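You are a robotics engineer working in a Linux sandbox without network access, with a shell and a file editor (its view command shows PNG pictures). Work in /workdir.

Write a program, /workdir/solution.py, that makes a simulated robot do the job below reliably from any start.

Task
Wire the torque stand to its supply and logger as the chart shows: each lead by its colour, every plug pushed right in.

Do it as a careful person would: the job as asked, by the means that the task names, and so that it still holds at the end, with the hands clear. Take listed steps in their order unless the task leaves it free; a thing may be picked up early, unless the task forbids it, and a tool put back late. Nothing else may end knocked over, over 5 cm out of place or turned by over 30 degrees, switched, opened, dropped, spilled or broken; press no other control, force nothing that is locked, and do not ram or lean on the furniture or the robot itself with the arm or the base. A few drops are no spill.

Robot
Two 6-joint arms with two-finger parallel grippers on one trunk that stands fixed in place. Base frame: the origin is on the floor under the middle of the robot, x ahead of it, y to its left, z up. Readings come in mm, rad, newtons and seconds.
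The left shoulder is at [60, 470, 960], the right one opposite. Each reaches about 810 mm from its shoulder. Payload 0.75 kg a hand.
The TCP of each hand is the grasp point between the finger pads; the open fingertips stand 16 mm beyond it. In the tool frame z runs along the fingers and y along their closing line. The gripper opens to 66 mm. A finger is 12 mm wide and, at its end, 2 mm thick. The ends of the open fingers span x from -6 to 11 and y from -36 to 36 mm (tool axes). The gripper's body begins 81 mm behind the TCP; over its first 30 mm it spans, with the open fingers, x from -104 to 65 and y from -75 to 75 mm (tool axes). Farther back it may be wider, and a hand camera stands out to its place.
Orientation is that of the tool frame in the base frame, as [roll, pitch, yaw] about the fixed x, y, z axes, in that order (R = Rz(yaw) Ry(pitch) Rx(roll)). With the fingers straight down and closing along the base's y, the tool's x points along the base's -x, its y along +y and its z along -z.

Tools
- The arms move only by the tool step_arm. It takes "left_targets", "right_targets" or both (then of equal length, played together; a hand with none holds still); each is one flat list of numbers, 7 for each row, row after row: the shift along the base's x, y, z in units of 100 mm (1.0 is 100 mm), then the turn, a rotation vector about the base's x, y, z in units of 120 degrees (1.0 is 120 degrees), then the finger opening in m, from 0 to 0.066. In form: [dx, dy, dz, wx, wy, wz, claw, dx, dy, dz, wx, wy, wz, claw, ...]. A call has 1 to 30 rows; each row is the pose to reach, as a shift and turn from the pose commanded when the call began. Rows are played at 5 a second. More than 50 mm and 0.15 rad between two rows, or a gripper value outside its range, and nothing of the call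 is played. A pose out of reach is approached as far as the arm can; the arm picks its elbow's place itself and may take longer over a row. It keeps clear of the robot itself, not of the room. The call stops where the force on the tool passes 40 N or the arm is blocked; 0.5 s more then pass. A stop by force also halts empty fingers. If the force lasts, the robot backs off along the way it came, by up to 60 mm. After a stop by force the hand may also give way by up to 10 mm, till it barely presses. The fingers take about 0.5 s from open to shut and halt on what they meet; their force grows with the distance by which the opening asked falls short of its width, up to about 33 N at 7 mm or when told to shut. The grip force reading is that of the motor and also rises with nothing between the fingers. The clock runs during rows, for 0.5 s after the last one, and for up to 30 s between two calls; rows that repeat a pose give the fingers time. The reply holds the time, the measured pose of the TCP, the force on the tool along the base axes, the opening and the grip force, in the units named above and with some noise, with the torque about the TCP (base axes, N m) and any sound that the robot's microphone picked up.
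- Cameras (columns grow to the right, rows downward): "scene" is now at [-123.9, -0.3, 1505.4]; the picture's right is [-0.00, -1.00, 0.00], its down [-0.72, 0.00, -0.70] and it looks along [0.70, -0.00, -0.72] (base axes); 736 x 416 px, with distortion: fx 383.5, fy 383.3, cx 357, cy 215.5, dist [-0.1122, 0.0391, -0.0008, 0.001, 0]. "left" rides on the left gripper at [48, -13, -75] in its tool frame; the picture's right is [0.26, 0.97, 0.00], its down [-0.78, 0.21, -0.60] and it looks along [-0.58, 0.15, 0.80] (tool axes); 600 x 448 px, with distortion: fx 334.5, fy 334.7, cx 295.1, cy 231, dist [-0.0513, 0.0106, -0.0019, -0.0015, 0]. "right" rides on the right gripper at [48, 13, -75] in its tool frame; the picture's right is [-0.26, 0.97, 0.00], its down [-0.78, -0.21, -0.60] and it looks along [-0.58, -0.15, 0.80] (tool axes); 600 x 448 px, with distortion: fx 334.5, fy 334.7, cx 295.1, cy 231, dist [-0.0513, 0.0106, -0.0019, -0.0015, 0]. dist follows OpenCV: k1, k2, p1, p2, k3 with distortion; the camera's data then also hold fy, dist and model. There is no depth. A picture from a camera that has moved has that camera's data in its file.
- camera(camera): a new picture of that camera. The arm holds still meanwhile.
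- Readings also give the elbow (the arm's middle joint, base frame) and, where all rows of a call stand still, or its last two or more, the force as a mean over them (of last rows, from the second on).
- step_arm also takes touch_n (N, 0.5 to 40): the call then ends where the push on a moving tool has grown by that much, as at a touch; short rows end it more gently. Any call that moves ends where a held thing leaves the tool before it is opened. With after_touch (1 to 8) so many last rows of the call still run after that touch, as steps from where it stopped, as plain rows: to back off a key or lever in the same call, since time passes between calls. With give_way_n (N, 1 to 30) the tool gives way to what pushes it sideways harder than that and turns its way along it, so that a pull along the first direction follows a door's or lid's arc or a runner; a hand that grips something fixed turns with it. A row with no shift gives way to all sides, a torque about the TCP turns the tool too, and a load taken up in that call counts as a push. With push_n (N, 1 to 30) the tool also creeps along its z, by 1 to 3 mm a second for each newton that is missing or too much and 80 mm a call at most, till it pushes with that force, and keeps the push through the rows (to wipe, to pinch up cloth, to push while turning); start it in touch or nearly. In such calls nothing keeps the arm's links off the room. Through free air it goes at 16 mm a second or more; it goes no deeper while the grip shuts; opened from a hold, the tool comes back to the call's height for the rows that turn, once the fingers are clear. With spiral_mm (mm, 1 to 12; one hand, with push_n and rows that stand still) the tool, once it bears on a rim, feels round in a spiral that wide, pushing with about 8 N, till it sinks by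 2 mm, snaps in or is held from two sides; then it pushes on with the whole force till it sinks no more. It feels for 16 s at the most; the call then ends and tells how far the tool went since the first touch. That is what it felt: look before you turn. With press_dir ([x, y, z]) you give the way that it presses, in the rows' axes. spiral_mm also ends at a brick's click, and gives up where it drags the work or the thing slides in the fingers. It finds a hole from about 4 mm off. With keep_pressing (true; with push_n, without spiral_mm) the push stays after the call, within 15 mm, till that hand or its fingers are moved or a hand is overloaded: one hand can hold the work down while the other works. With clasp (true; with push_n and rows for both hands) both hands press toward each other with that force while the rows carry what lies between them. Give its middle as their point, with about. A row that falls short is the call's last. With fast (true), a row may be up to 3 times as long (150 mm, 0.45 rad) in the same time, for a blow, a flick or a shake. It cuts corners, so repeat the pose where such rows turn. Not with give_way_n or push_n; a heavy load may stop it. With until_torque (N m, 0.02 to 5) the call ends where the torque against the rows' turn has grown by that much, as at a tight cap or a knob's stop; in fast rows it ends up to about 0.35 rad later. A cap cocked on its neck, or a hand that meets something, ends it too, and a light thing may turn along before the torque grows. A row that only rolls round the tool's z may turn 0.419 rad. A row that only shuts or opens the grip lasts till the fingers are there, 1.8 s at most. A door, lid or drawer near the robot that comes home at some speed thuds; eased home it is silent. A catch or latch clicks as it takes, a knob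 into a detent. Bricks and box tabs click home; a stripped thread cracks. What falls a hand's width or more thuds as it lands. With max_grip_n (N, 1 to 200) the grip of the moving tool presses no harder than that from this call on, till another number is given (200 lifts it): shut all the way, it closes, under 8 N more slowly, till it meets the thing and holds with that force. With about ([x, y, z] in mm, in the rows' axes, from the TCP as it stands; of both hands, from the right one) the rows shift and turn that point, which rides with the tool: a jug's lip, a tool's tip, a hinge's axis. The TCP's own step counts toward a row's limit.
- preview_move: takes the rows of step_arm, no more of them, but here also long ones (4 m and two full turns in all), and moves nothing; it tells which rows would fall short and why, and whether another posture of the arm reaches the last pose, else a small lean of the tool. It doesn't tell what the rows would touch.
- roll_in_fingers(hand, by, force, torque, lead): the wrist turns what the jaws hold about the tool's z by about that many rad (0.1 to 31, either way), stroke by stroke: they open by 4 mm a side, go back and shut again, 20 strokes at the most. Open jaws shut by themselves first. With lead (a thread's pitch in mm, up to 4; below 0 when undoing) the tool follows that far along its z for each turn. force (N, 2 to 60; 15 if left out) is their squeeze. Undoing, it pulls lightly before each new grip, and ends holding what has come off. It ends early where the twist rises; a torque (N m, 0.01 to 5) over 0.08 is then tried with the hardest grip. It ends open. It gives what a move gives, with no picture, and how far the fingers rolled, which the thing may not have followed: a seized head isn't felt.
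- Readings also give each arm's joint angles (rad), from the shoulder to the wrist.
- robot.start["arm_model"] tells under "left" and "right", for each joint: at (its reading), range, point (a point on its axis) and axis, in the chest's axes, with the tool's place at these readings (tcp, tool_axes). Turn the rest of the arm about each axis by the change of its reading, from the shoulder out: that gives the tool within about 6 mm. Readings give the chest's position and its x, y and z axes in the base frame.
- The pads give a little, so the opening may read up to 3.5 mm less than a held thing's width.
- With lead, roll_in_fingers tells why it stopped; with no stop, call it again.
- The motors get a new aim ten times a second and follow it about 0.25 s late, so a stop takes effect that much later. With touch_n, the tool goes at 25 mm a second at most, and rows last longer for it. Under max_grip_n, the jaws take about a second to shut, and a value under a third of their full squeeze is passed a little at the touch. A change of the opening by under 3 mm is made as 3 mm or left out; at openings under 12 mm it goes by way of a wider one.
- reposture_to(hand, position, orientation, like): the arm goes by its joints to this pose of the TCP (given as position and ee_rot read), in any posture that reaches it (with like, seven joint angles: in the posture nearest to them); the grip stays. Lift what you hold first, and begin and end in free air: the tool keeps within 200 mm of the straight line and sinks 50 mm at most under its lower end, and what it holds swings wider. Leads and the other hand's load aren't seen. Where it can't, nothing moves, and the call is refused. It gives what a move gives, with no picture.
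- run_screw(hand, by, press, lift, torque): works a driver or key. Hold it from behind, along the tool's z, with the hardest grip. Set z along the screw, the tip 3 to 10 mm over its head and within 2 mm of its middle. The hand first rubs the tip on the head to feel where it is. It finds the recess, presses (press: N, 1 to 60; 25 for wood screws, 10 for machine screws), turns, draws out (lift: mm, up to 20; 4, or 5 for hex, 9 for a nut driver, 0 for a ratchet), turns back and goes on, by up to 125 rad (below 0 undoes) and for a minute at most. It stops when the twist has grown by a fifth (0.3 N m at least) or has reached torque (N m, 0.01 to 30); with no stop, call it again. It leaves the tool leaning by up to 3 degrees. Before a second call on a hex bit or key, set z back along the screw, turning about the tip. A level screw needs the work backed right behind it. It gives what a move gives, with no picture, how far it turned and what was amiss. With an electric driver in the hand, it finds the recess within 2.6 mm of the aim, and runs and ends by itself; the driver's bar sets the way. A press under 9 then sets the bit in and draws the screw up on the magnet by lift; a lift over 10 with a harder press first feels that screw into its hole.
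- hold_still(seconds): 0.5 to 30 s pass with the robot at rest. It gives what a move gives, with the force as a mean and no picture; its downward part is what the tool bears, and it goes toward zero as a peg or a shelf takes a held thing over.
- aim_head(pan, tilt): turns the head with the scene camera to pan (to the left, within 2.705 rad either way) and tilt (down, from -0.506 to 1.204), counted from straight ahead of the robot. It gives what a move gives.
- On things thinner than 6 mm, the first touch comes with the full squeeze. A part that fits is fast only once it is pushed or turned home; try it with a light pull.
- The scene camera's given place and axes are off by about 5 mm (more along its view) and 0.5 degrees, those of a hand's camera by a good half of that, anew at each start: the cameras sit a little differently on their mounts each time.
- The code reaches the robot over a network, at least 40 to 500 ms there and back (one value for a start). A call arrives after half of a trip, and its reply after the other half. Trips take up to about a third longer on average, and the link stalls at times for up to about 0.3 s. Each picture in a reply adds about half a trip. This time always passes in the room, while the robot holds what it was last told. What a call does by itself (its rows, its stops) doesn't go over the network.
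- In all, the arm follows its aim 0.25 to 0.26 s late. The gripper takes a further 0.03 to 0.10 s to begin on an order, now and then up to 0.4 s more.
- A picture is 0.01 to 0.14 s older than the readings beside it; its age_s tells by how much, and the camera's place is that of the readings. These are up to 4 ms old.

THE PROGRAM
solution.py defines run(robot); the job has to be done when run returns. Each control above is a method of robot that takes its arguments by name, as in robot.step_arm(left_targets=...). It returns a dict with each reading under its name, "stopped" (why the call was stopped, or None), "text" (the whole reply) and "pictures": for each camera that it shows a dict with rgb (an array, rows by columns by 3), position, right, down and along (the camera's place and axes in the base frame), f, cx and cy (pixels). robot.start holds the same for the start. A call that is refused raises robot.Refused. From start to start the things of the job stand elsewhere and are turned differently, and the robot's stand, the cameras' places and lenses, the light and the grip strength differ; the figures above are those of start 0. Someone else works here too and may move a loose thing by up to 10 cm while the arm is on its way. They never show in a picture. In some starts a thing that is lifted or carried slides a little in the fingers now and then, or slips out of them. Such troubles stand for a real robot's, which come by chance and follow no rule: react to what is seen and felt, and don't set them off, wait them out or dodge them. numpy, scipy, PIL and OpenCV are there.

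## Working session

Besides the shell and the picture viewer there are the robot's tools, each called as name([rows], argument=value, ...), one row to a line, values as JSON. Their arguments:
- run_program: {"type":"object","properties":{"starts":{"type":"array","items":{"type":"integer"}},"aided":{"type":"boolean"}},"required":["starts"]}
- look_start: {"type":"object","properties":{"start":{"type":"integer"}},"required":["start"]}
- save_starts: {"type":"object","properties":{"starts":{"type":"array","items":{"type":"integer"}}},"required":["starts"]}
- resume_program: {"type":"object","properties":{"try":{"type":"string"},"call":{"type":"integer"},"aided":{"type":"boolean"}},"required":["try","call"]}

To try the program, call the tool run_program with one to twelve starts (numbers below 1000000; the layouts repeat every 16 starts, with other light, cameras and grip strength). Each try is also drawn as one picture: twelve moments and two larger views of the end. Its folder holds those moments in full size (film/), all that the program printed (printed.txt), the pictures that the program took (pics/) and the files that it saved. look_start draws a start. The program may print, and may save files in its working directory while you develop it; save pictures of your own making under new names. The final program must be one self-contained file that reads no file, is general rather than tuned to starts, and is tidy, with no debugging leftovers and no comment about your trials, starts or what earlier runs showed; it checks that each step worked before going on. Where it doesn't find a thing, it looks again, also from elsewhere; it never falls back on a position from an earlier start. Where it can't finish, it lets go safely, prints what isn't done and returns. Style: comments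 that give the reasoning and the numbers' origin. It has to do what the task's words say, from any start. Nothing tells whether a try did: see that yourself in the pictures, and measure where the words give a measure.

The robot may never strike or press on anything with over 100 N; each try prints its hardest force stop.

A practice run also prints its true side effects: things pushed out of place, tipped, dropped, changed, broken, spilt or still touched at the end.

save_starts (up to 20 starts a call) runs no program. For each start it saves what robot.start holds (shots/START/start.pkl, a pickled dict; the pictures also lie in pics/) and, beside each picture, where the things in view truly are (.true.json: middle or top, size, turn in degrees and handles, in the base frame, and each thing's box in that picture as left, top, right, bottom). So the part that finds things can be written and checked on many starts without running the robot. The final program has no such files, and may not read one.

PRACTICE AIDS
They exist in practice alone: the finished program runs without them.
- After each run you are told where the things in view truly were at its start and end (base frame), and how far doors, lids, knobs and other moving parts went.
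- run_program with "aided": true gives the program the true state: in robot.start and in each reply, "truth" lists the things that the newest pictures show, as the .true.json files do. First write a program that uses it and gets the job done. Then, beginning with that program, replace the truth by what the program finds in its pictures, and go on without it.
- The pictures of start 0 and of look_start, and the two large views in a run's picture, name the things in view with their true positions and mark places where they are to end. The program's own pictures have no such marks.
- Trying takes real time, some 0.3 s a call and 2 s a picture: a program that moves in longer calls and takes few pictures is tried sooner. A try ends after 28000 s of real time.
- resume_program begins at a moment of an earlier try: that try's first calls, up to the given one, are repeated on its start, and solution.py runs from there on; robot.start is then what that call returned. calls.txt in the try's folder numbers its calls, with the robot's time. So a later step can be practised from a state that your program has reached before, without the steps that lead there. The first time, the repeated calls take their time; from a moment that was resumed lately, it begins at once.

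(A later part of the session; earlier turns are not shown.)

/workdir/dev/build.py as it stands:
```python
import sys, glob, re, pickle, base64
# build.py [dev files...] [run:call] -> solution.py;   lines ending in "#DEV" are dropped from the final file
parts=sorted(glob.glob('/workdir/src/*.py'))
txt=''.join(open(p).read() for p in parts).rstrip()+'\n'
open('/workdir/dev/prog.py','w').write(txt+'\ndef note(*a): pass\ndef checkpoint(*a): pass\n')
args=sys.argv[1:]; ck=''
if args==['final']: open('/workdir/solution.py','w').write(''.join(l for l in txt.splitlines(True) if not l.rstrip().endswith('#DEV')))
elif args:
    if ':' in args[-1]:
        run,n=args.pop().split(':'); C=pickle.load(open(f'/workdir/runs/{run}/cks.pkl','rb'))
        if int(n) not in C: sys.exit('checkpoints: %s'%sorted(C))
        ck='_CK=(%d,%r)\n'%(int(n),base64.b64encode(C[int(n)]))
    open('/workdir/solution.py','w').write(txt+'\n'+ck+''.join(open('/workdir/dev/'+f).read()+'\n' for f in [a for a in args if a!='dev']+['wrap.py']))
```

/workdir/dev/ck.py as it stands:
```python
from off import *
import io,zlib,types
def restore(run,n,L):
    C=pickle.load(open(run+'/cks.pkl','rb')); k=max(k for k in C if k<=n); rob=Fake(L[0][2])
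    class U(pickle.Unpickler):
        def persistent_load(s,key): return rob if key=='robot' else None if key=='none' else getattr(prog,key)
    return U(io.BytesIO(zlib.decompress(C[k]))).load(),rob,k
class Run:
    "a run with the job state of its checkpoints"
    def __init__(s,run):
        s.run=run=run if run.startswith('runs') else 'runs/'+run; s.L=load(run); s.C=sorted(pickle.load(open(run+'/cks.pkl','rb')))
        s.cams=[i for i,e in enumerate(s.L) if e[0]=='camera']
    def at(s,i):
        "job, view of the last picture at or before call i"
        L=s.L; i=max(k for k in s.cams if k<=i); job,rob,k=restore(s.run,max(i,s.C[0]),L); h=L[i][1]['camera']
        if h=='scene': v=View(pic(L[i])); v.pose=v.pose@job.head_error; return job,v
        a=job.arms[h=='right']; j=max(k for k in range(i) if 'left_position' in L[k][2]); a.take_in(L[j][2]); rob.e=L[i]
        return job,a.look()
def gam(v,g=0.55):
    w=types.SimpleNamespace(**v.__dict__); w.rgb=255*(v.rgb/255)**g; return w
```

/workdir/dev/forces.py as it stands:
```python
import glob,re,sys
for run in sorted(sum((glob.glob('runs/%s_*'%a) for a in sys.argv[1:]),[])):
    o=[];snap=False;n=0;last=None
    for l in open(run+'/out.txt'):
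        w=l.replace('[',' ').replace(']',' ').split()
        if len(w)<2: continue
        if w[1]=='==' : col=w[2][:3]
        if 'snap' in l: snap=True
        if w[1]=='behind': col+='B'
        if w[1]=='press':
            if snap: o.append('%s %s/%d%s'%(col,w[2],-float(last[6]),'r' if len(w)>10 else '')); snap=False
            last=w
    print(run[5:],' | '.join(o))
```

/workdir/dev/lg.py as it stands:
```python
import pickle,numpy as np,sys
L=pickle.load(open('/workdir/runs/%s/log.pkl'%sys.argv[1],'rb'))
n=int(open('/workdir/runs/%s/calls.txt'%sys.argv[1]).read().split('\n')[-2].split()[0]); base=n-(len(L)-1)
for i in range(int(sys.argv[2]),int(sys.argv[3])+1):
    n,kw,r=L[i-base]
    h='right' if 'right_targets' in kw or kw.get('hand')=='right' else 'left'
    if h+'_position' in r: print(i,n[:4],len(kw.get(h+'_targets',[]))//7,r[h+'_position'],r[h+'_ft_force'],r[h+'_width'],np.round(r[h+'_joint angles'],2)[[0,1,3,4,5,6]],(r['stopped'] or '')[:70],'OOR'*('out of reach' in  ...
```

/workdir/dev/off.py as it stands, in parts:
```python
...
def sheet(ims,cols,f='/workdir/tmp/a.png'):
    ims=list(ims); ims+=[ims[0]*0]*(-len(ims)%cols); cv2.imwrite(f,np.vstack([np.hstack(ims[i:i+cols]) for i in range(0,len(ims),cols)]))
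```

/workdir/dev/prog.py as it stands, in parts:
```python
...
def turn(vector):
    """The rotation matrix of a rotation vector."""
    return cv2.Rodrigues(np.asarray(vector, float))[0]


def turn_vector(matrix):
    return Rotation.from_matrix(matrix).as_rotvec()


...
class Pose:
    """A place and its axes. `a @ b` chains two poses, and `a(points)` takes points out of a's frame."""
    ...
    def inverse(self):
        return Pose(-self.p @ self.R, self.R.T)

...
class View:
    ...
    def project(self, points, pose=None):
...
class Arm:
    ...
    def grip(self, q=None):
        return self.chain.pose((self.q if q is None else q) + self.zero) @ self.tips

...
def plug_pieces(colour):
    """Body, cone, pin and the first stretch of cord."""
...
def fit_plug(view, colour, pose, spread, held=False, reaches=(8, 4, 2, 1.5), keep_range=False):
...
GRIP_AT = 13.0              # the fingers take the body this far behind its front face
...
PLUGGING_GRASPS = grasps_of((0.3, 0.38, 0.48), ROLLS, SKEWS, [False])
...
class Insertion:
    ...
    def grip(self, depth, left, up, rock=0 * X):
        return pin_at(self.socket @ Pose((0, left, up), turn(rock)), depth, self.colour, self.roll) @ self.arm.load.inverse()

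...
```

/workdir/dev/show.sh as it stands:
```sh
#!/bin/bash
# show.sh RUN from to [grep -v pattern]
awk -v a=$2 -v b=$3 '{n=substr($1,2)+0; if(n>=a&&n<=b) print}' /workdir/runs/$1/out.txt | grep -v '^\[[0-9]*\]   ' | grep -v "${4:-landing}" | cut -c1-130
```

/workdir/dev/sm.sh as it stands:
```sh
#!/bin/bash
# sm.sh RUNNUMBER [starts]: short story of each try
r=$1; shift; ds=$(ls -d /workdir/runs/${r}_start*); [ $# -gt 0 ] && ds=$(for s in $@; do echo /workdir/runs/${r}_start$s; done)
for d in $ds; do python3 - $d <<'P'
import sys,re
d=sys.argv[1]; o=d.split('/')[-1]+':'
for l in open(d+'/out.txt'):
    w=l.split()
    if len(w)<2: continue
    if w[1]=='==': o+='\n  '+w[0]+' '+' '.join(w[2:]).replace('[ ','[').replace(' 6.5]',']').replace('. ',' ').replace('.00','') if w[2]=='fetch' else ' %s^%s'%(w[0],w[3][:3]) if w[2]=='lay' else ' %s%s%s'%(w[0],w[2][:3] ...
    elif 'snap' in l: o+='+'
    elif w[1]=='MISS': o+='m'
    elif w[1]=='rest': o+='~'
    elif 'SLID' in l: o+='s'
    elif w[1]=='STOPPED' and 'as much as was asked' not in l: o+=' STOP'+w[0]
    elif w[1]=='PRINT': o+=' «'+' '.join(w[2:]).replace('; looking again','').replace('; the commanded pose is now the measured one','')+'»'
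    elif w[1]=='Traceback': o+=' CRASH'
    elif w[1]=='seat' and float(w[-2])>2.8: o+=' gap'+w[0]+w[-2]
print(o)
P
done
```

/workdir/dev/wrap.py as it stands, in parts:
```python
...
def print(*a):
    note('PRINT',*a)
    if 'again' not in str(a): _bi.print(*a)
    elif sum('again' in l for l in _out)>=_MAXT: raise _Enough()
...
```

run_program(starts=[96,97,98,99,100,101,102,103])

```text
start 96: the program ran to its end; ended at 1087 s after 604 calls; force stops 0; side effects: none; picture: runs/037_start96/film.png
truly, at the start (base frame, mm): red lead middle [357.0, 430.0, 743.0]; red plug middle [374.0, 298.0, 746.0], turned 16.0 degrees; red plug middle [411.0, 309.0, 746.0], turned 16.0 degrees; blue lead middle [491.0, 354.0, 743.0]; blue plug middle [439.0, 232.0, 746.0], turned -26.0 degrees; blue plug middle [473.0, 216.0, 746.0], turned -26.0 degrees; black lead middle [395.0, -9.0, 742.0]; black plug middle [432.0, 109.0, 746.0], turned 32.0 degrees; black plug middle [465.0, 128.0, 746.0], turned 32.0 degrees; yellow lead middle [447.0, -124.0, 743.0]; yellow plug middle [421.0, 3.0, 746.0], turned 3.0 degrees; yellow plug middle [459.0, 5.0, 746.0], turned 3.0 degrees; white lead middle [416.0, -304.0, 743.0]; white plug middle [365.0, -180.0, 746.0], turned 14.0 degrees; white plug middle [402.0, -171.0, 746.0], turned 14.0 degrees
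truly, at the end (base frame, mm): red lead middle [393.0, 250.0, 760.0]; red plug middle [509.0, 131.0, 781.0], turned 89.0 degrees; red plug middle [509.0, 370.0, 781.0], turned 90.0 degrees; blue lead middle [389.0, 186.0, 758.0]; blue plug middle [509.0, 77.0, 782.0], turned 89.0 degrees; blue plug middle [509.0, 310.0, 782.0], turned 90.0 degrees; black lead middle [399.0, 66.0, 755.0]; black plug middle [512.0, 250.0, 782.0], turned -89.0 degrees; black plug middle [512.0, -150.0, 782.0], turned -90.0 degrees; yellow lead middle [393.0, -120.0, 759.0]; yellow plug middle [512.0, -31.0, 782.0], turned -90.0 degrees; yellow plug middle [512.0, -210.0, 782.0], turned -90.0 degrees; white lead middle [405.0, -123.0, 763.0]; white plug middle [512.0, 23.0, 782.0], turned -89.0 degrees; white plug middle [512.0, -270.0, 782.0], turned -90.0 degrees
all five leads are wired

start 97: the program ran to its end; ended at 1057 s after 595 calls; force stops 0; side effects: none; picture: runs/037_start97/film.png
truly, at the start (base frame, mm): red lead middle [401.0, 355.0, 744.0]; red plug middle [323.0, 248.0, 747.0], turned -30.0 degrees; red plug middle [361.0, 228.0, 747.0], turned -30.0 degrees; blue lead middle [391.0, 300.0, 743.0]; blue plug middle [414.0, 163.0, 746.0], turned 18.0 degrees; blue plug middle [451.0, 178.0, 746.0], turned 13.0 degrees; black lead middle [365.0, -84.0, 742.0]; black plug middle [315.0, 67.0, 746.0], turned 27.0 degrees; black plug middle [349.0, 84.0, 746.0], turned 27.0 degrees; yellow lead middle [425.0, -278.0, 744.0]; yellow plug middle [408.0, -150.0, 746.0], turned 2.0 degrees; yellow plug middle [446.0, -150.0, 746.0], turned -1.0 degrees; white lead middle [400.0, -384.0, 744.0]; white plug middle [320.0, -278.0, 746.0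], turned 32.0 degrees; white plug middle [353.0, -258.0, 746.0], turned 28.0 degrees
truly, at the end (base frame, mm): red lead middle [344.0, 200.0, 761.0]; red plug middle [459.0, 81.0, 781.0], turned 90.0 degrees; red plug middle [459.0, 320.0, 782.0], turned 89.0 degrees; blue lead middle [338.0, 143.0, 757.0]; blue plug middle [459.0, 27.0, 781.0], turned 89.0 degrees; blue plug middle [459.0, 260.0, 781.0], turned 90.0 degrees; black lead middle [338.0, 1.0, 759.0]; black plug middle [462.0, 200.0, 782.0], turned -167.0 degrees; black plug middle [462.0, -200.0, 782.0], turned -90.0 degrees; yellow lead middle [343.0, -171.0, 760.0]; yellow plug middle [462.0, -81.0, 782.0], turned -90.0 degrees; yellow plug middle [462.0, -260.0, 782.0], turned -90.0 degrees; white lead middle [354.0, -173.0, 765.0]; white plug middle [462.0, -27.0, 782.0], turned -90.0 degrees; white plug middle [462.0, -320.0, 782.0], turned -90.0 degrees
all five leads are wired

start 98: the program ran to its end; ended at 1298 s after 680 calls; force stops 0; side effects: none; picture: runs/037_start98/film.png
truly, at the start (base frame, mm): red lead middle [326.0, 432.0, 742.0]; red plug middle [354.0, 302.0, 746.0], turned 21.0 degrees; red plug middle [390.0, 316.0, 746.0], turned 21.0 degrees; blue lead middle [502.0, 446.0, 743.0]; blue plug middle [456.0, 318.0, 746.0], turned -17.0 degrees; blue plug middle [493.0, 307.0, 746.0], turned -17.0 degrees; black lead middle [433.0, 69.0, 742.0]; black plug middle [441.0, 220.0, 746.0], turned 16.0 degrees; black plug middle [478.0, 230.0, 746.0], turned 16.0 degrees; yellow lead middle [481.0, -124.0, 743.0]; yellow plug middle [435.0, -4.0, 746.0], turned 15.0 degrees; yellow plug middle [471.0, 6.0, 746.0], turned 15.0 degrees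; white lead middle [349.0, -260.0, 743.0]; white plug middle [365.0, -127.0, 746.0], turned -15.0 degrees; white plug middle [402.0, -137.0, 746.0], turned -15.0 degrees
truly, at the end (base frame, mm): red lead middle [394.0, 301.0, 760.0]; red plug middle [509.0, 181.0, 782.0], turned 90.0 degrees; red plug middle [509.0, 420.0, 782.0], turned 89.0 degrees; blue lead middle [389.0, 235.0, 758.0]; blue plug middle [509.0, 127.0, 782.0], turned 89.0 degrees; blue plug middle [509.0, 360.0, 782.0], turned 90.0 degrees; black lead middle [391.0, 105.0, 755.0]; black plug middle [512.0, 300.0, 782.0], turned -90.0 degrees; black plug middle [512.0, -100.0, 782.0], turned -90.0 degrees; yellow lead middle [393.0, -68.0, 759.0]; yellow plug middle [512.0, 19.0, 782.0], turned -89.0 degrees; yellow plug middle [512.0, -160.0, 782.0], turned -90.0 degrees; white lead middle [405.0, -73.0, 764.0]; white plug middle [512.0, 73.0, 782.0], turned -90.0 degrees; white plug middle [512.0, -220.0, 782.0], turned -90.0 degrees
all five leads are wired

start 99: the program ran to its end; ended at 1284 s after 756 calls; force stops 0; side effects: none; picture: runs/037_start99/film.png
truly, at the start (base frame, mm): red lead middle [294.0, 325.0, 743.0]; red plug middle [299.0, 193.0, 746.0], turned 10.0 degrees; red plug middle [336.0, 199.0, 746.0], turned 10.0 degrees; blue lead middle [399.0, 145.0, 743.0]; blue plug middle [383.0, 8.0, 746.0], turned 1.0 degrees; blue plug middle [421.0, 9.0, 746.0], turned 1.0 degrees; black lead middle [368.0, -94.0, 742.0]; black plug middle [295.0, 57.0, 746.0], turned 19.0 degrees; black plug middle [330.0, 69.0, 746.0], turned 19.0 degrees; yellow lead middle [451.0, -307.0, 743.0]; yellow plug middle [407.0, -194.0, 747.0],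 turned 30.0 degrees; yellow plug middle [448.0, -176.0, 746.0], turned 28.0 degrees; white lead middle [252.0, -433.0, 730.0]; white plug middle [301.0, -309.0, 747.0], turned -33.0 degrees; white plug middle [333.0, -330.0, 746.0], turned -34.0 degrees
truly, at the end (base frame, mm): red lead middle [344.0, 149.0, 761.0]; red plug middle [459.0, 31.0, 782.0], turned 90.0 degrees; red plug middle [459.0, 270.0, 781.0], turned 90.0 degrees; blue lead middle [338.0, 92.0, 759.0]; blue plug middle [459.0, -23.0, 781.0], turned 89.0 degrees; blue plug middle [459.0, 210.0, 782.0], turned 90.0 degrees; black lead middle [336.0, -51.0, 758.0]; black plug middle [461.0, 150.0, 782.0], turned -101.0 degrees; black plug middle [462.0, -250.0, 782.0], turned -90.0 degrees; yellow lead middle [345.0, -208.0, 760.0]; yellow plug middle [462.0, -131.0, 782.0], turned -90.0 degrees; yellow plug middle [462.0, -310.0, 782.0], turned -90.0 degrees; white lead middle [355.0, -224.0, 764.0]; white plug middle [462.0, -77.0, 782.0], turned -90.0 degrees; white plug middle [462.0, -370.0, 782.0], turned -90.0 degrees
all five leads are wired

start 100: the program ran to its end; ended at 1185 s after 632 calls; force stops 0; side effects: none; picture: runs/037_start100/film.png
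truly, at the start (base frame, mm): red lead middle [331.0, 461.0, 743.0]; red plug middle [319.0, 329.0, 746.0], turned 3.0 degrees; red plug middle [356.0, 331.0, 746.0], turned 3.0 degrees; blue lead middle [429.0, 393.0, 743.0]; blue plug middle [405.0, 258.0, 746.0], turned -2.0 degrees; blue plug middle [443.0, 256.0, 746.0], turned -2.0 degrees; black lead middle [362.0, 72.0, 742.0]; black plug middle [310.0, 231.0, 746.0], turned 12.0 degrees; black plug middle [348.0, 239.0, 746.0], turned 12.0 degrees; yellow lead middle [442.0, -258.0, 743.0]; yellow plug middle [388.0, -148.0, 746.0], turned 31.0 degrees; yellow plug middle [420.0, -128.0, 746.0], turned 31.0 degrees; white lead middle [340.0, -354.0, 743.0]; white plug middle [322.0, -221.0, 746.0], turned 0.0 degrees; white plug middle [360.0, -221.0, 746.0], turned 0.0 degrees
truly, at the end (base frame, mm): red lead middle [344.0, 250.0, 759.0]; red plug middle [459.0, 131.0, 781.0], turned 90.0 degrees; red plug middle [459.0, 370.0, 781.0], turned 90.0 degrees; blue lead middle [356.0, 192.0, 758.0]; blue plug middle [460.0, 310.0, 782.0], turned 90.0 degrees; blue plug middle [459.0, 77.0, 782.0], turned 90.0 degrees; black lead middle [402.0, 55.0, 758.0]; black plug middle [462.0, 250.0, 782.0], turned -90.0 degrees; black plug middle [462.0, -150.0, 782.0], turned -90.0 degrees; yellow lead middle [344.0, -111.0, 759.0]; yellow plug middle [462.0, -31.0, 782.0], turned -90.0 degrees; yellow plug middle [462.0, -210.0, 782.0], turned -90.0 degrees; white lead middle [355.0, -122.0, 764.0]; white plug middle [462.0, 23.0, 782.0], turned -89.0 degrees; white plug middle [462.0, -270.0, 782.0], turned -90.0 degrees
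all five leads are wired

start 101: the program ran to its end; ended at 1073 s after 594 calls; force stops 0; side effects: none; picture: runs/037_start101/film.png
truly, at the start (base frame, mm): red lead middle [377.0, 332.0, 743.0]; red plug middle [372.0, 200.0, 746.0], turned 6.0 degrees; red plug middle [409.0, 204.0, 746.0], turned 6.0 degrees; blue lead middle [478.0, 113.0, 743.0]; blue plug middle [429.0, -16.0, 746.0], turned -13.0 degrees; blue plug middle [466.0, -24.0, 746.0], turned -13.0 degrees; black lead middle [344.0, -197.0, 742.0]; black plug middle [336.0, -30.0, 746.0], turned -4.0 degrees; black plug middle [374.0, -33.0, 746.0], turned -4.0 degrees; yellow lead middle [472.0, -281.0, 744.0]; yellow plug middle [461.0, -154.0, 746.0], turned -3.0 degrees; yellow plug middle [499.0, -156.0, 746.0], turned -3.0 degrees; white lead middle [476.0, -389.0, 743.0]; white plug middle [454.0, -257.0, 746.0], turned 1.0 degrees; white plug middle [492.0, -256.0, 746.0], turned 1.0 degrees
truly, at the end (base frame, mm): red lead middle [395.0, 139.0, 760.0]; red plug middle [509.0, 31.0, 782.0], turned 90.0 degrees; red plug middle [509.0, 270.0, 782.0], turned 90.0 degrees; blue lead middle [391.0, 104.0, 760.0]; blue plug middle [509.0, -23.0, 782.0], turned 89.0 degrees; blue plug middle [509.0, 210.0, 782.0], turned 90.0 degrees; black lead middle [387.0, -48.0, 757.0]; black plug middle [512.0, 150.0, 782.0], turned -89.0 degrees; black plug middle [512.0, -250.0, 782.0], turned -90.0 degrees; yellow lead middle [392.0, -220.0, 759.0]; yellow plug middle [512.0, -131.0, 782.0], turned -90.0 degrees; yellow plug middle [512.0, -310.0, 782.0], turned -90.0 degrees; white lead middle [405.0, -223.0, 764.0]; white plug middle [512.0, -77.0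, 782.0], turned -90.0 degrees; white plug middle [512.0, -370.0, 782.0], turned -90.0 degrees
all five leads are wired

start 102: the program ran to its end; ended at 1163 s after 607 calls; force stops 0; side effects: none; picture: runs/037_start102/film.png
truly, at the start (base frame, mm): red lead middle [454.0, 379.0, 744.0]; red plug middle [379.0, 269.0, 746.0], turned -26.0 degrees; red plug middle [414.0, 252.0, 747.0], turned -26.0 degrees; blue lead middle [443.0, 276.0, 744.0]; blue plug middle [438.0, 138.0, 746.0], turned 35.0 degrees; blue plug middle [469.0, 159.0, 746.0], turned 35.0 degrees; black lead middle [388.0, -20.0, 742.0]; black plug middle [344.0, 141.0, 746.0], turned 8.0 degrees; black plug middle [382.0, 147.0, 746.0], turned 8.0 degrees; yellow lead middle [447.0, -233.0, 743.0]; yellow plug middle [433.0, -103.0, 746.0], turned -6.0 degrees; yellow plug middle [471.0, -107.0, 746.0], turned -6.0 degrees; white lead middle [411.0, -367.0, 743.0]; white plug middle [373.0, -238.0, 746.0], turned 8.0 degrees; white plug middle [411.0, -232.0, 746.0], turned 8.0 degrees
truly, at the end (base frame, mm): red lead middle [394.0, 201.0, 761.0]; red plug middle [510.0, 81.0, 782.0], turned 90.0 degrees; red plug middle [510.0, 320.0, 782.0], turned 90.0 degrees; blue lead middle [398.0, 173.0, 760.0]; blue plug middle [510.0, 27.0, 782.0], turned 90.0 degrees; blue plug middle [509.0, 260.0, 782.0], turned 90.0 degrees; black lead middle [387.0, 1.0, 756.0]; black plug middle [512.0, 200.0, 782.0], turned -90.0 degrees; black plug middle [512.0, -200.0, 782.0], turned -90.0 degrees; yellow lead middle [393.0, -174.0, 760.0]; yellow plug middle [512.0, -81.0, 782.0], turned -90.0 degrees; yellow plug middle [512.0, -260.0, 782.0], turned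 -90.0 degrees; white lead middle [405.0, -173.0, 765.0]; white plug middle [512.0, -27.0, 782.0], turned -90.0 degrees; white plug middle [512.0, -320.0, 782.0], turned -90.0 degrees
all five leads are wired

start 103: the program ran to its end; ended at 1068 s after 610 calls; force stops 0; side effects: none; picture: runs/037_start103/film.png
truly, at the start (base frame, mm): red lead middle [255.0, 450.0, 743.0]; red plug middle [272.0, 319.0, 746.0], turned 16.0 degrees; red plug middle [309.0, 329.0, 746.0], turned 16.0 degrees; blue lead middle [384.0, 332.0, 743.0]; blue plug middle [342.0, 202.0, 746.0], turned -10.0 degrees; blue plug middle [379.0, 195.0, 746.0], turned -10.0 degrees; black lead middle [286.0, 12.0, 742.0]; black plug middle [264.0, 173.0, 746.0], turned 11.0 degrees; black plug middle [302.0, 181.0, 746.0], turned 11.0 degrees; yellow lead middle [394.0, -141.0, 743.0]; yellow plug middle [342.0, -33.0, 746.0], turned 35.0 degrees; yellow plug middle [373.0, -11.0, 746.0], turned 35.0 degrees; white lead middle [316.0, -330.0, 743.0]; white plug middle [276.0, -202.0, 746.0], turned 9.0 degrees; white plug middle [314.0, -196.0, 746.0], turned 9.0 degrees
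truly, at the end (base frame, mm): red lead middle [294.0, 250.0, 760.0]; red plug middle [409.0, 131.0, 782.0], turned 90.0 degrees; red plug middle [409.0, 370.0, 781.0], turned 90.0 degrees; blue lead middle [288.0, 193.0, 758.0]; blue plug middle [409.0, 77.0, 782.0], turned 90.0 degrees; blue plug middle [409.0, 310.0, 782.0], turned 91.0 degrees; black lead middle [288.0, 53.0, 757.0]; black plug middle [412.0, 250.0, 782.0], turned -90.0 degrees; black plug middle [412.0, -150.0, 782.0], turned -90.0 degrees; yellow lead middle [295.0, -109.0, 760.0]; yellow plug middle [412.0, -31.0, 782.0], turned -90.0 degrees; yellow plug middle [412.0, -210.0, 782.0], turned -90.0 degrees; white lead middle [305.0, -123.0, 764.0]; white plug middle [412.0, 23.0, 782.0], turned -90.0 degrees; white plug middle [412.0, -270.0, 782.0], turned -90.0 degrees
all five leads are wired
```

```bash
cd /workdir; dev/sm.sh 037; python3 dev/forces.py 037
```

```text
037_start100: [64]^red [79]^whi [94]^blu [109]^yel [124]blaL+ [164]blaL~ [185]blaL~ [209]blaR+ [247]bluL+ [289]bluL+ [333]yelR+ [374]yelR+ [414]^red [429]redL+ [472]redL+ [514]^whi [529]whiR+ [571]whiR+ «all five leads are wired»
037_start101: [63]^red [78]^whi [93]^blu [108]^yel [123]blaL+ [167]blaR+ [209]bluL+ [252]bluL+ [293]yelR+ [335]yelR+ [377]^red [392]redL+ [433]redL+ [475]^whi [491]whiR+ [532]whiR+ «all five leads are wired»
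037_start102: [64]^red [79]^whi [94]^blu [109]^yel [124]blaL+ [164]blaL~ [184]blaR+ [223]bluL+ [265]bluL+ [305]yelR+ [346]yelR+ [388]^red [403]redL+ [445]redL+ [487]^whi [502]whiR+ [544]whiR+ «all five leads are wired»
037_start103: [64]^red [79]^whi [94]^blu [110]^yel [125]blaL+ [169]blaL~ [189]blaR+ [230]bluL+ [273]bluL+ [314]yelR+ [355]yelR+ [395]^red [410]redL+ [449]redL+ [491]^whi [506]whiR+ [548]whiR+ «all five leads are wired»
037_start96: [62]^red [77]^whi [92]^blu [107]^yel [122]blaL+ [164]blaL~ [184]blaR+ [224]bluL+ [266]bluL+ [305]yelR+ [346]yelR+ [385]^red [401]redL+ [444]redL+ [486]^whi [501]whiR+ [541]whiR+ «all five leads are wired»
037_start97: [63]^red [78]^whi [93]^blu [108]^yel [123]blaR+ [166]blaL+ [207]bluL+ [250]bluL+ [292]yelR+ [335]yelR+ [377]^red [392]redL+ [434]redL+ [476]^whi [491]whiR+ [532]whiR+ «all five leads are wired»
037_start98: [65]^red [80]^whi [95]^blu «something is in the way beside the blue cord» [106]^blu «something is in the way beside the blue cord» [117]^blu [132]^red [147]^yel [162]blaL+ [202]blaL~ [222]blaR+ [264]bluL+ [305]bluL+ [347]yelR+ [387]yelR+ [429]^red «the left hand can't get at the red cord» [435]^red [450]redL+ [494]redL+ [536]^whi [551]whiRs~ [572]whiL+ [616]whiR+ «all five leads are wired»
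037_start99: [65]^red [80]^whi [94]^whi [109]^blu [125]^yel [140]blaRmmmmmmmmmm «the black plug doesn't go into LOGGER CH 1; laying it down again»~ [251]blaL+ [294]blaR+ [337]bluL+ [380]bluL+ [422]yelR STOP[433] «the right arm was stopped: stopped in row 6 (right hand): the held thing left the tool» «the yellow plug is not in STAND SPEED» [444]yelR+ [487]yelR+ [529]^red «the fingers missed the red cord or caught more than it» [542]^red [557]redL+ [596]redL+ [637]^whi [652]whiR+ [693]whiR+ «all five leads are wired»
037_start100 bla 20/17 | bla 17/15 | blu 20/22 | blu 26/22 | yel 20/20 | yel 20/17 | red 26/22 | red 26/18 | whi 23/19 | whi 20/13
037_start101 bla 20/18 | bla 26/21 | blu 23/18 | blu 23/16 | yel 23/18 | yel 23/14 | red 20/14 | red 26/20 | whi 20/18 | whi 23/18
037_start102 bla 23/22 | bla 17/15 | blu 23/24 | blu 20/13 | yel 23/17 | yel 23/16 | red 26/23r | red 26/21r | whi 23/19 | whi 23/18
037_start103 bla 26/20 | bla 23/20 | blu 26/25r | blu 23/21 | yel 20/14 | yel 23/20 | red 14/11 | red 26/18 | whi 26/19 | whi 20/13
037_start96 bla 20/16 | bla 20/15 | blu 23/18 | blu 17/14 | yel 23/21 | yel 20/13 | red 26/23 | red 26/23r | whi 20/14 | whi 26/18
037_start97 bla 23/15 | bla 29/28r | blu 20/13 | blu 26/21 | yel 23/22 | yel 23/17 | red 23/19 | red 26/20 | whi 23/19 | whi 23/17
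037_start98 bla 20/14 | bla 26/24r | blu 20/20 | blu 26/20 | yel 17/15 | yel 26/22 | red 26/21r | red 26/23 | whi 26/25 | whi 26/20
037_start99 bla 26/25 | bla 29/22 | blu 26/21 | blu 26/23 | yel 26/23r | yel 26/21 | red 17/12 | red 23/14 | whi 20/14 | whi 23/18
```

```bash
cd /workdir; dev/show.sh 037_start99 140 250 "step" | cut -c1-110 | head -70; dev/show.sh 037_start99 294 336 "step" | cut -c1-110 | head -20
```

```text
[140] == black right LOGGER CH 1 [-147.   120.     6.5] 108.00
[142] hover [-1.74 -2.17  0.  ] 0.56 (0.38, 0.0, 0.0, False)
[142] landing [0. 0. 0. 0. 0. 0. 0. 0. 0. 0. 0.]
[144] near [-0.01 -0.15 -0.14] 0.62 z 6.35 offset 0
[147] down [ 0.06 -0.06  0.69] [2.34 2.39 3.55]
[148] shut 11.70
[150] load [-1.03  0.17 -1.36] [-1.61 -0.14 -2.  ] 0.43  11.70
[152] load [-0.08 -0.07 -0.05] [-1.13 -0.11  0.12] 0.39  11.70
[154] load [-0.02 -0.06  0.02] [-0.17 -0.18 -0.22] 0.48  11.70
[154] marks [ 0.39 -0.45] [ 0.31 -0.3 ]
[159] press 7 [-0.84  6.47 -1.09] [-10.22   0.96  -0.12] 11.70
[159] RANGE -1.04
[166] press 7 [ 0.09  0.58 -1.86] [-14.08  -1.     0.41] 11.70
[166] MISS [0. 0.] [ 0.58 -1.86]
[173] press 7 [ 0.26  0.09 -0.35] [-10.55  -0.78   4.48] 11.70
[173] MISS [0.   0.25] [ 0.09 -0.35]
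[180] press 7 [ 0.36 -0.66  1.04] [-12.52  -3.03   1.25] 11.70
[180] MISS [0.   1.25] [-0.66  1.04]
[187] press 7 [0.14 0.03 0.71] [-9.95 -1.21  1.45] 11.70
[187] MISS [0.75 1.25] [0.03 0.71]
[194] press 7 [-0.07 -0.71 -2.23] [-10.37  -0.43   3.16] 11.70
[194] MISS [-1.   -1.25] [-0.71 -2.23]
[197] load [-0.04  0.18  0.01] [-0.5  -0.22  0.18] 0.42  11.70
[199] load [ 0.   -0.11  0.06] [-0.24 -0.21 -0.25] 0.46  11.70
[199] marks [ 0.43 -0.41] [ 0.32 -0.28]
[204] press 7 [ 0.14  6.12 -1.29] [-10.43  -1.38  -0.79] 11.70
[204] RANGE -0.06
[211] press 7 [ 0.48  0.24 -0.36] [-14.34  -1.71   2.7 ] 11.70
[211] MISS [0. 0.] [ 0.24 -0.36]
[218] press 7 [0.22 0.5  0.18] [-11.99  -1.1    0.87] 11.70
[218] MISS [0.   1.25] [0.5  0.18]
[225] press 7 [ 0.32 -0.34  0.7 ] [-11.06  -2.    -0.71] 11.70
[225] MISS [-0.25  1.5 ] [-0.34  0.7 ]
[232] press 7 [ 0.16  0.06 -2.13] [-11.73  -1.19  -0.25] 11.70
[232] MISS [-0.25 -1.75] [ 0.06 -2.13]
[239] press 7 [0.37 1.09 1.73] [-10.21  -0.6    2.36] 11.70
[239] MISS [0.25 2.25] [1.09 1.73]
[241] PRINT the black plug doesn't go into LOGGER CH 1; laying it down again
[241] rest at [ -62.  -200.     6.5] -0.11 0.00
[294] == black right LOGGER CH 1 [ -93.  -186.     6.5] -54.00
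[296] hover [5.27 2.68 0.  ] 2.48 (0.38, 0.0, 0.0, False)
[296] landing [0. 0. 0. 0. 0. 0. 0. 0. 0. 0. 0.]
[298] near [ 0.17  0.17 -0.09] 0.54 z 6.42 offset 0
[301] down [-0.03  0.32 -0.24] [ 0.14 -1.03  3.19]
[302] shut 11.70
[304] load [-0.27  0.36 -0.41] [ 0.03  0.02 -0.05] 0.19  11.70
[306] load [-0.26  0.31 -0.39] [-0.11  0.   -0.12] 0.37  11.70
[308] load [ 0.03 -0.01 -0.01] [ 0.01  0.17 -0.02] 0.42  11.70
[308] marks [ 0.35 -0.39] [ 0.25 -0.26]
[313] press 7 [-0.19  7.01 -1.25] [-12.67  -1.76   1.3 ] 11.70
[313] RANGE -0.39
[320] press 7 [ 1.92 -0.13 -0.1 ] [-6.75 -0.31 -0.45] 11.70
[321] press 7 [ 2.   -0.1  -0.17] [-8.06 -1.   -1.05] 11.70
[322] press 11 [ 3.86  0.15 -0.24] [-11.33  -0.69  -1.8 ] 11.70
[323] press 14 [ 6.52  0.06 -0.28] [-10.02   0.16  -4.1 ] 11.70
[324] press 17 [ 7.93  0.13 -0.32] [-15.13  -0.63  -1.7 ] 11.70
[325] press 20 [ 8.97 -0.13 -0.28] [-19.49   0.24  -1.9 ] 11.70
[326] press 23 [10.26  0.33 -0.27] [-24.11  -1.99  -0.9 ] 11.70
[327] press 26 [12.36  0.34 -0.47] [-22.33   0.42  -3.48] 11.70
```

```bash
cd /workdir; cat > dev/lat.py <<'E'
import glob,re,sys,numpy as np
# per insertion: summed sideways change of the pin tip by the fits, and where the tip read when it was well in
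rows=[]
for run in sorted(sum((glob.glob('runs/%s_*'%a) for a in sys.argv[1:]),[])):
    cur=None
    for l in open(run+'/out.txt'):
        w=l.replace('[',' ').replace(']',' ').split()
        if len(w)<2: continue
        if w[1]=='==': cur=dict(run=run[5:],i=w[0],c=w[2],h=w[3],y=0,yaw=0,m=0,t=None,z=0,p=0,first=None,rng=0) if w[2] in('red','blue','black','white','yellow') else None
        if not cur: continue
        if w[1]=='load': cur['y']+=float(w[3])+14*np.radians(float(w[7])); cur['yaw']+=float(w[7]); cur['p']+=float(w[6])
        if w[1]=='MISS': cur['m']+=1
        if w[1]=='RANGE': cur['rng']=float(w[2]); cur['first']=cur['first'] or 1
        if w[1]=='press' and cur['first']==1: cur['first']=[float(x) for x in w[3:6]]
        if w[1]=='press' and float(w[3])>4.5 and cur['t'] is None and len(w)<11: cur['t']=(float(w[4]),float(w[5])); rows.append(cur)
        if w[1]=='PRINT' and cur['m']>4: cur['t']=(np.nan,np.nan); rows.append(cur)
for c in ('black','blue','red','yellow','white'):
  for h in ('left','right'):
    A=np.array([(r['y'],r['yaw'],*r['t'],r['m'],r['first'][1],r['first'][2]) for r in rows if r['c']==c and r['h']==h and r['t'][0]==r['t'][0]])
    if len(A)>5: print(c,h,len(A),'mean',A.mean(0).round(2),'sd',A.std(0).round(2),'slope',np.polyfit(A[:,0],A[:,2],1).round(2),'r',np.corrcoef(A[:,0],A[:,2])[0,1].round(2))
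for r in rows:
    if r['m']: print(r['run'],r['i'],r['c'],r['h'],'miss',r['m'],'y %.2f yaw %.1f pitch %.1f'%(r['y'],r['yaw'],r['p']),r['t'],r['rng'],r['first'])
E
python3 dev/lat.py 028 030 031 032 037
```

```text
black left 32 mean [ 0.16  0.31  0.3  -0.17  0.    0.23 -0.25] sd [0.48 0.52 0.42 0.6  0.   0.36 0.43] slope [0.7  0.19] r 0.8
black right 31 mean [ 0.01 -0.15 -0.21 -0.15  0.   -0.14 -0.32] sd [0.65 0.71 0.4  0.48 0.   0.27 0.42] slope [ 0.42 -0.21] r 0.68
blue left 63 mean [ 0.05 -0.02  0.16 -0.4   0.08  0.42 -0.03] sd [0.36 0.28 0.36 0.43 0.62 0.49 0.44] slope [0.6  0.13] r 0.62
red left 64 mean [ 0.03 -0.07  0.22 -0.53  0.05  0.37  0.  ] sd [0.44 0.4  0.36 0.51 0.28 0.47 0.42] slope [0.54 0.2 ] r 0.66
yellow right 64 mean [-0.05 -0.18 -0.23 -0.53  0.06 -0.22 -0.48] sd [0.34 0.32 0.28 0.52 0.5  0.27 0.35] slope [ 0.34 -0.21] r 0.41
white right 60 mean [ 0.05 -0.03 -0.14 -0.05  0.02 -0.18 -0.17] sd [0.38 0.44 0.39 0.62 0.13 0.31 0.46] slope [ 0.56 -0.17] r 0.55
028_start2 318 yellow right miss 4 y -0.49 yaw -0.9 pitch 0.2 (-0.04, -1.76) -0.22 [0.5, -0.35, -0.34]
028_start2 561 white left miss 9 y -0.28 yaw -0.6 pitch 0.4 (-0.42, 3.45) 0.01 [0.1, -0.57, -0.7]
028_start5 168 black right miss 5 y -0.23 yaw -1.2 pitch 6.6 (nan, nan) 0.34 [0.73, -0.18, -0.8]
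028_start5 168 black right miss 5 y -0.23 yaw -1.2 pitch 6.6 (nan, nan) 0.34 [0.73, -0.18, -0.8]
030_start61 422 red left miss 10 y -0.10 yaw 0.5 pitch 2.2 (nan, nan) -0.08 [0.44, 2.27, -1.71]
031_start51 486 red left miss 2 y -0.93 yaw -0.4 pitch 0.7 (-0.77, -1.34) 0.18 [1.29, 0.33, -0.6]
031_start52 453 red left miss 1 y 0.43 yaw 0.3 pitch -0.5 (0.84, -2.49) 0.56 [0.26, -0.83, 0.93]
032_start70 512 white right miss 1 y -0.13 yaw -0.8 pitch 0.0 (-0.26, -0.29) -0.3 [1.25, -0.56, -1.33]
032_start75 225 blue left miss 5 y 0.20 yaw 0.4 pitch -6.8 (0.56, -1.34) 0.38 [0.34, -0.38, -0.52]
037_start99 140 black right miss 10 y -0.42 yaw -2.2 pitch -0.9 (nan, nan) -0.06 [0.09, 0.58, -1.86]
```

```bash
cd /workdir; cat > /tmp/t.py <<'E'
from ck import *
import prog; prog.note=lambda *a:None
R=Run('037_start99'); ims=[]
for i,ck in ((150,150),(152,152),(154,154),(199,199),(304,304),(308,308)):
    job,v=R.at(i); arm=job.arms[1]; P=arm.grip(v.q)@arm.load; N=arm.grip(v.q)@PLUGGING_GRASPS[0].load
    print(i,(N.inverse()@P).p.round(2),np.degrees(turn_vector((N.inverse()@P).R)).round(1))
    x,y=np.int32(v.project(P((-5,0,0)))); z=3
    raw=cv2.resize(np.uint8(np.clip(gam(v,.5).rgb[y-80:y+80,x-45:x+45,::-1],0,255)),None,fx=z,fy=z,interpolation=cv2.INTER_CUBIC); im=raw.copy()
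    for Q,c in ((P,(0,255,255)),):
        for piece in plug_pieces('black')[:3]:
            cv2.polylines(im,[np.int32(cv2.convexHull(np.float32((v.project(Q(piece))-[x-45,y-80]+.5)*z)))],True,c,1)
    im=np.vstack([raw[::-1,::-1],im[::-1,::-1]]).copy(); cv2.putText(im,f'{i}',(3,14),0,.5,(0,0,255),1); ims.append(im)
sheet(ims,6)
E
python3 dev/build.py; PYTHONPATH=$PYTHONPATH:dev python3 /tmp/t.py
```

```text
150 [-1.33  0.17 -1.81] [-1.6 -0.1 -2. ]
152 [-1.33  0.17 -1.81] [-1.6 -0.1 -2. ]
154 [-1.33  0.17 -1.81] [-1.6 -0.1 -2. ]
199 [-1.33  0.17 -1.81] [-1.6 -0.1 -2. ]
304 [ 0.27 -0.    0.24] [0. 0. 0.]
308 [0.27 0.   0.24] [0. 0. 0.]
```

View /workdir/tmp/a.png

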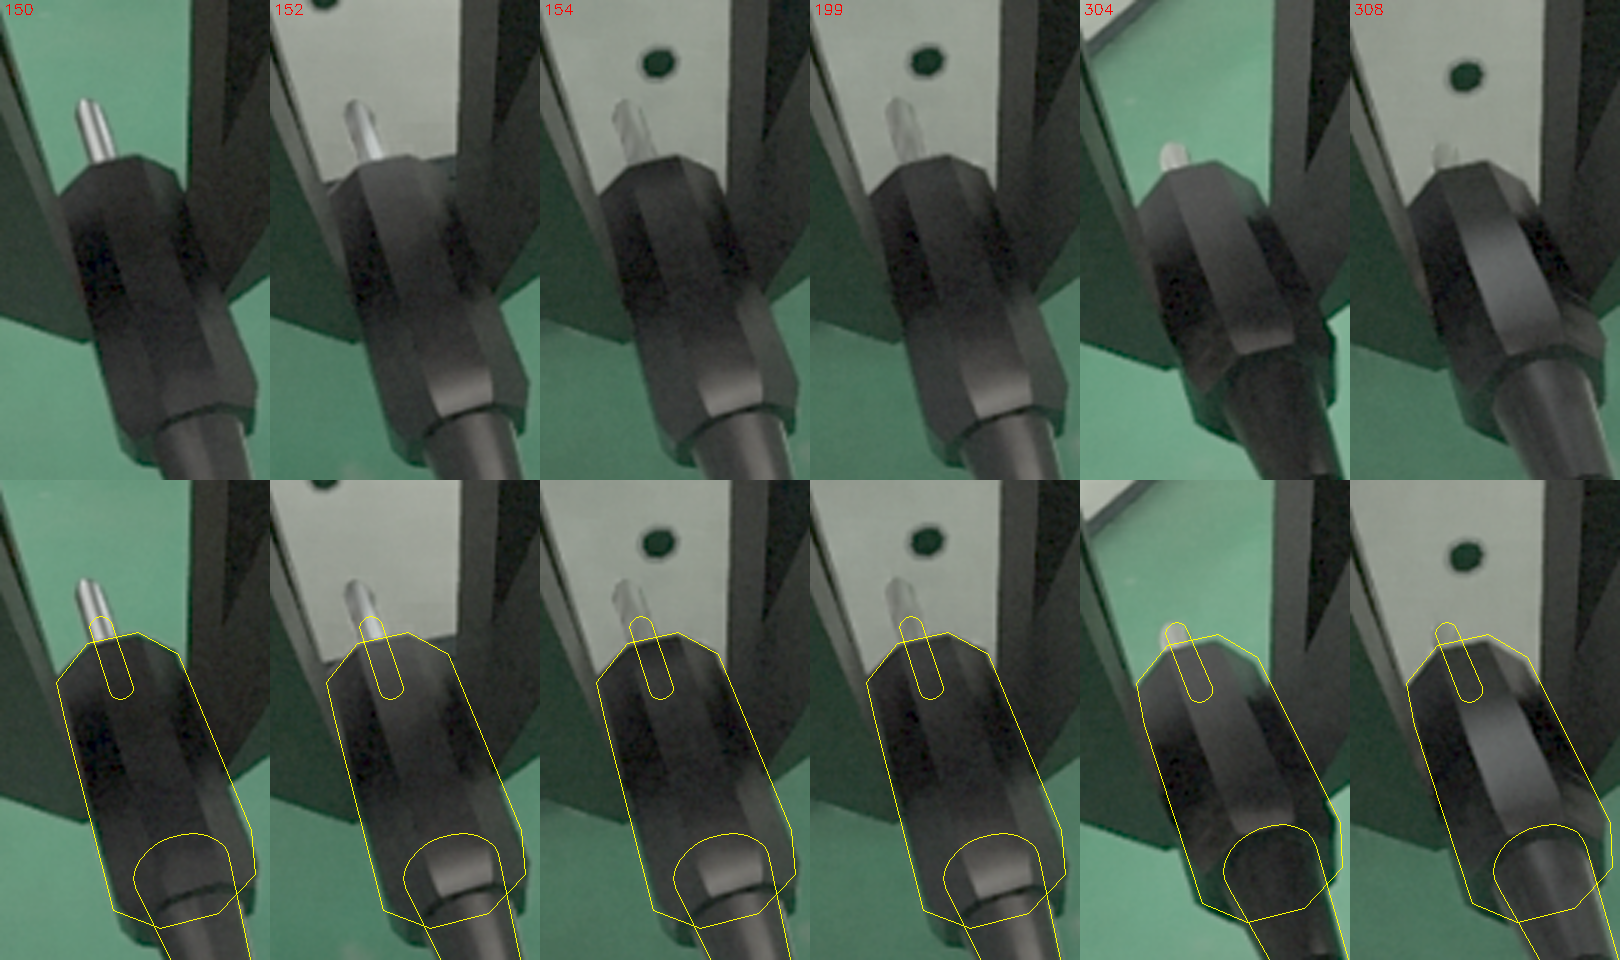

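```bash
cd /workdir; cat > dev/blk.py <<'E'
from ck import *
import prog,glob,sys; prog.note=lambda *a:None
for run in sorted(glob.glob('runs/03[127]_*'))[int(sys.argv[1])::2]:
    R=Run(run); c=None
    for l in open(run+'/out.txt'):
        w=l.replace('[',' ').replace(']',' ').split()
        if len(w)<2: continue
        if w[1]=='==': c=w[2]; n=0
        if w[1]=='load' and c=='black' and n<2:
            n+=1; i=int(w[0])
            job,v=R.at(i); arm=v.arm; before=arm.grip(v.q)@arm.load
            fit = fit_plug(v, c, before, [2.5, 1.5, 2.5, 0.03, 0.01, 0.02], held=True, keep_range=True); o=[]
            for pitch in (-.4,-.2,0,.2,.4):
                guess = before @ Pose((-GRIP_AT, 0, 0), turn(Y * pitch)) @ Pose(GRIP_AT * X)
                other = fit_plug(v, c, guess, [2.5, 1.5, 0.6, 0.1, 0.1, 0.02], held=True)
                o.append((round(other.share-fit.share,2),round(np.degrees(turn_vector((before.inverse()@other.pose).R))[1])))
            print(max(o)[0],run[5:],i,round(fit.share,2),*o)
E
for k in 0 1; do PYTHONPATH=$PYTHONPATH:dev python3 dev/blk.py $k > /tmp/o$k & done; wait; cat /tmp/o0 /tmp/o1 | wc -l; cat /tmp/o0 /tmp/o1 | sort -rn | head -22
```

```text
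104
0.22 032_start69 141 0.34 (0.07, -13) (0.22, -3) (0.14, 2) (0.12, 10) (-0.02, 21)
0.21 032_start69 139 0.43 (0.08, -11) (0.21, -4) (0.2, 0) (0.03, 11) (-0.03, 18)
0.2 037_start99 150 0.46 (-0.05, -23) (0.2, -8) (0.2, -7) (-0.1, 2) (-0.17, 18)
0.18 037_start99 152 0.39 (0.0, -22) (0.12, -10) (0.18, -6) (-0.06, 4) (-0.39, 23)
0.17 032_start64 197 0.36 (0.02, 0) (0.13, -1) (0.17, 2) (-0.04, 5) (-0.14, 20)
0.15 037_start99 261 0.44 (0.06, 2) (0.15, 1) (0.04, -1) (-0.1, 1) (-0.38, 21)
0.15 031_start60 151 0.3 (-0.13, -21) (0.08, 7) (0.14, 5) (0.15, 3) (-0.3, 23)
0.14 031_start51 216 0.35 (-0.0, -7) (0.12, -2) (0.14, -2) (-0.02, 5) (-0.13, 20)
0.13 032_start64 199 0.35 (-0.06, -7) (0.13, -1) (0.06, 3) (-0.07, 6) (-0.18, 20)
0.13 031_start60 149 0.35 (-0.14, -15) (-0.08, 7) (0.11, 5) (0.13, 3) (-0.24, 22)
0.12 037_start96 196 0.38 (-0.19, -11) (0.12, 1) (0.08, 3) (-0.1, 6) (-0.2, 18)
0.12 031_start58 175 0.37 (-0.13, -11) (0.12, 0) (0.06, 0) (0.0, 4) (-0.26, 20)
0.12 031_start52 249 0.34 (-0.15, -22) (0.04, -2) (0.12, -2) (-0.08, 7) (-0.34, 23)
0.11 037_start98 234 0.38 (-0.08, -7) (0.11, 1) (0.07, 0) (-0.04, 4) (-0.24, 20)
0.11 037_start102 174 0.52 (-0.12, -14) (0.03, 6) (0.11, 4) (0.05, 1) (-0.34, 23)
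0.11 032_start77 137 0.34 (-0.02, -11) (0.11, 0) (0.09, -1) (-0.04, 8) (-0.26, 19)
0.11 031_start51 214 0.47 (0.11, 2) (0.09, 1) (0.01, -1) (-0.09, 2) (-0.25, 21)
0.1 032_start70 200 0.37 (-0.2, -9) (0.1, 0) (0.08, -2) (-0.09, 6) (-0.19, 19)
0.1 031_start55 199 0.2 (0.01, -12) (0.1, -1) (0.09, 1) (0.0, 7) (-0.2, 23)
0.1 031_start55 139 0.28 (-0.09, -4) (0.1, -5) (0.1, -3) (0.02, 5) (-0.14, 17)
0.09 037_start96 194 0.35 (-0.12, -14) (0.07, 0) (0.09, 3) (-0.07, 7) (-0.17, 20)
0.09 037_start101 137 0.58 (-0.14, -11) (0.03, -3) (0.09, -1) (-0.1, 6) (-0.24, 14)
```

```bash
cd /workdir; dev/show.sh 037_start98 95 147 step | cut -c1-200; dev/show.sh 037_start98 429 450 step | cut -c1-200;  dev/show.sh 037_start99 529 556 step | cut -c1-200; PYTHONPATH=$PYTHONPATH:dev python3 dev/lg.py 037_start98 96 101 | cut -c1-200; PYTHONPATH=$PYTHONPATH:dev python3 dev/v.py 037_start98 0.9 3 0,0,600,448 95 97 108 119 431 037_start99 531
```

```text
[95] == lay blue left [ -1. 456.   2.] 244.20 46.04 79.07 5
[99] STOPPED stopped in row 11 (left hand): the force on the tool changed by as much as was asked; the commanded pose now lies on 
[99] PRINT something is in the way beside the blue cord; looking again
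[106] == lay blue left [ -1. 460.   2.] 243.79 44.77 78.19 5
[110] STOPPED stopped in row 12 (left hand): the force on the tool changed by as much as was asked; the commanded pose now lies on
[110] PRINT something is in the way beside the blue cord; looking again
[117] == lay blue left [-11. 432.   2.] 212.46 53.22 74.02 5
[123] cord 2.30 [0.65 0.69 0.49] [1.25 0.18 4.71] moved [-9.63 -3.68  0.  ] [0.   0.   9.15] z [ 0.  0. -1.]
[132] == lay red left [-73. 502.   2.] 240.35 9.24 82.34 5
[138] cord 2.30 [1.12 0.82 0.54] [1.41 0.85 4.28] moved [ 1.48 -1.25  0.  ] [  0.     0.   -49.14] z [ 0.  0. -1.]
[147] == lay yellow right [ -31. -312.    2.] 241.39 19.88 -80.61 5
[429] == lay red left [137. 618.   2.] 248.85 -25.05 53.99 5
[431] PRINT the left hand can't get at the red cord; looking again
[435] == lay red left [111. 618.   2.] 228.63 17.28 54.38 5
[441] cord 2.30 [ 1.34 -0.56  1.58] [-8.1  -3.96  3.67] moved [-4.8   7.92  0.  ] [ 0.    0.   15.26] z [ 0.25  0.16 -0.96]
[450] == red left STAND MOTOR [-159.   354.     6.5] -96.00
[529] == lay red left [135. 622.   2.] 253.41 -14.48 48.02 5
[535] cord 0.00 [ 1.73 -0.06  0.4 ] [-4.01 -0.48  1.6 ] moved [ 1.59 -2.95  0.  ] [  0.     0.   -12.46] z [ 0.  0. -1.]
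[535] PRINT the fingers missed the red cord or caught more than it; looking again
[542] == lay red left [123. 600.   2.] 245.23 -11.53 50.23 5
[548] cord 3.00 [ 0.68  1.14 -0.63] [-8.19 -1.4   1.81] moved [1.29 0.27 0.  ] [ 0.    0.   -0.98] z [ 0.  0. -1.]
96 step 14 [527.8, 554.4, 816.4] [-4.0, -1.5, 0.5] 27.4 [-0.16  0.61  1.51 -0.04  1.03  0.63]  
98 step 4 [521.4, 554.3, 786.3] [3.0, 0.0, 2.6] 15.5 [-0.17  0.65  1.55 -0.04  0.95  0.69]  
99 step 12 [520.9, 554.5, 769.3] [2.7, 0.7, 2.7] 15.2 [-0.17  0.68  1.57 -0.04  0.89  0.68] stopped in row 11 (left hand): the force on the tool changed by as muc 
100 step 3 [520.9, 554.6, 769.3] [3.1, 0.3, 3.3] 15.2 [-0.17  0.68  1.57 -0.04  0.89  0.68]  
101 step 5 [520.7, 555.4, 770.1] [-2.6, -1.3, 5.4] 27.1 [-0.17  0.67  1.57 -0.04  0.9   0.69]  
```

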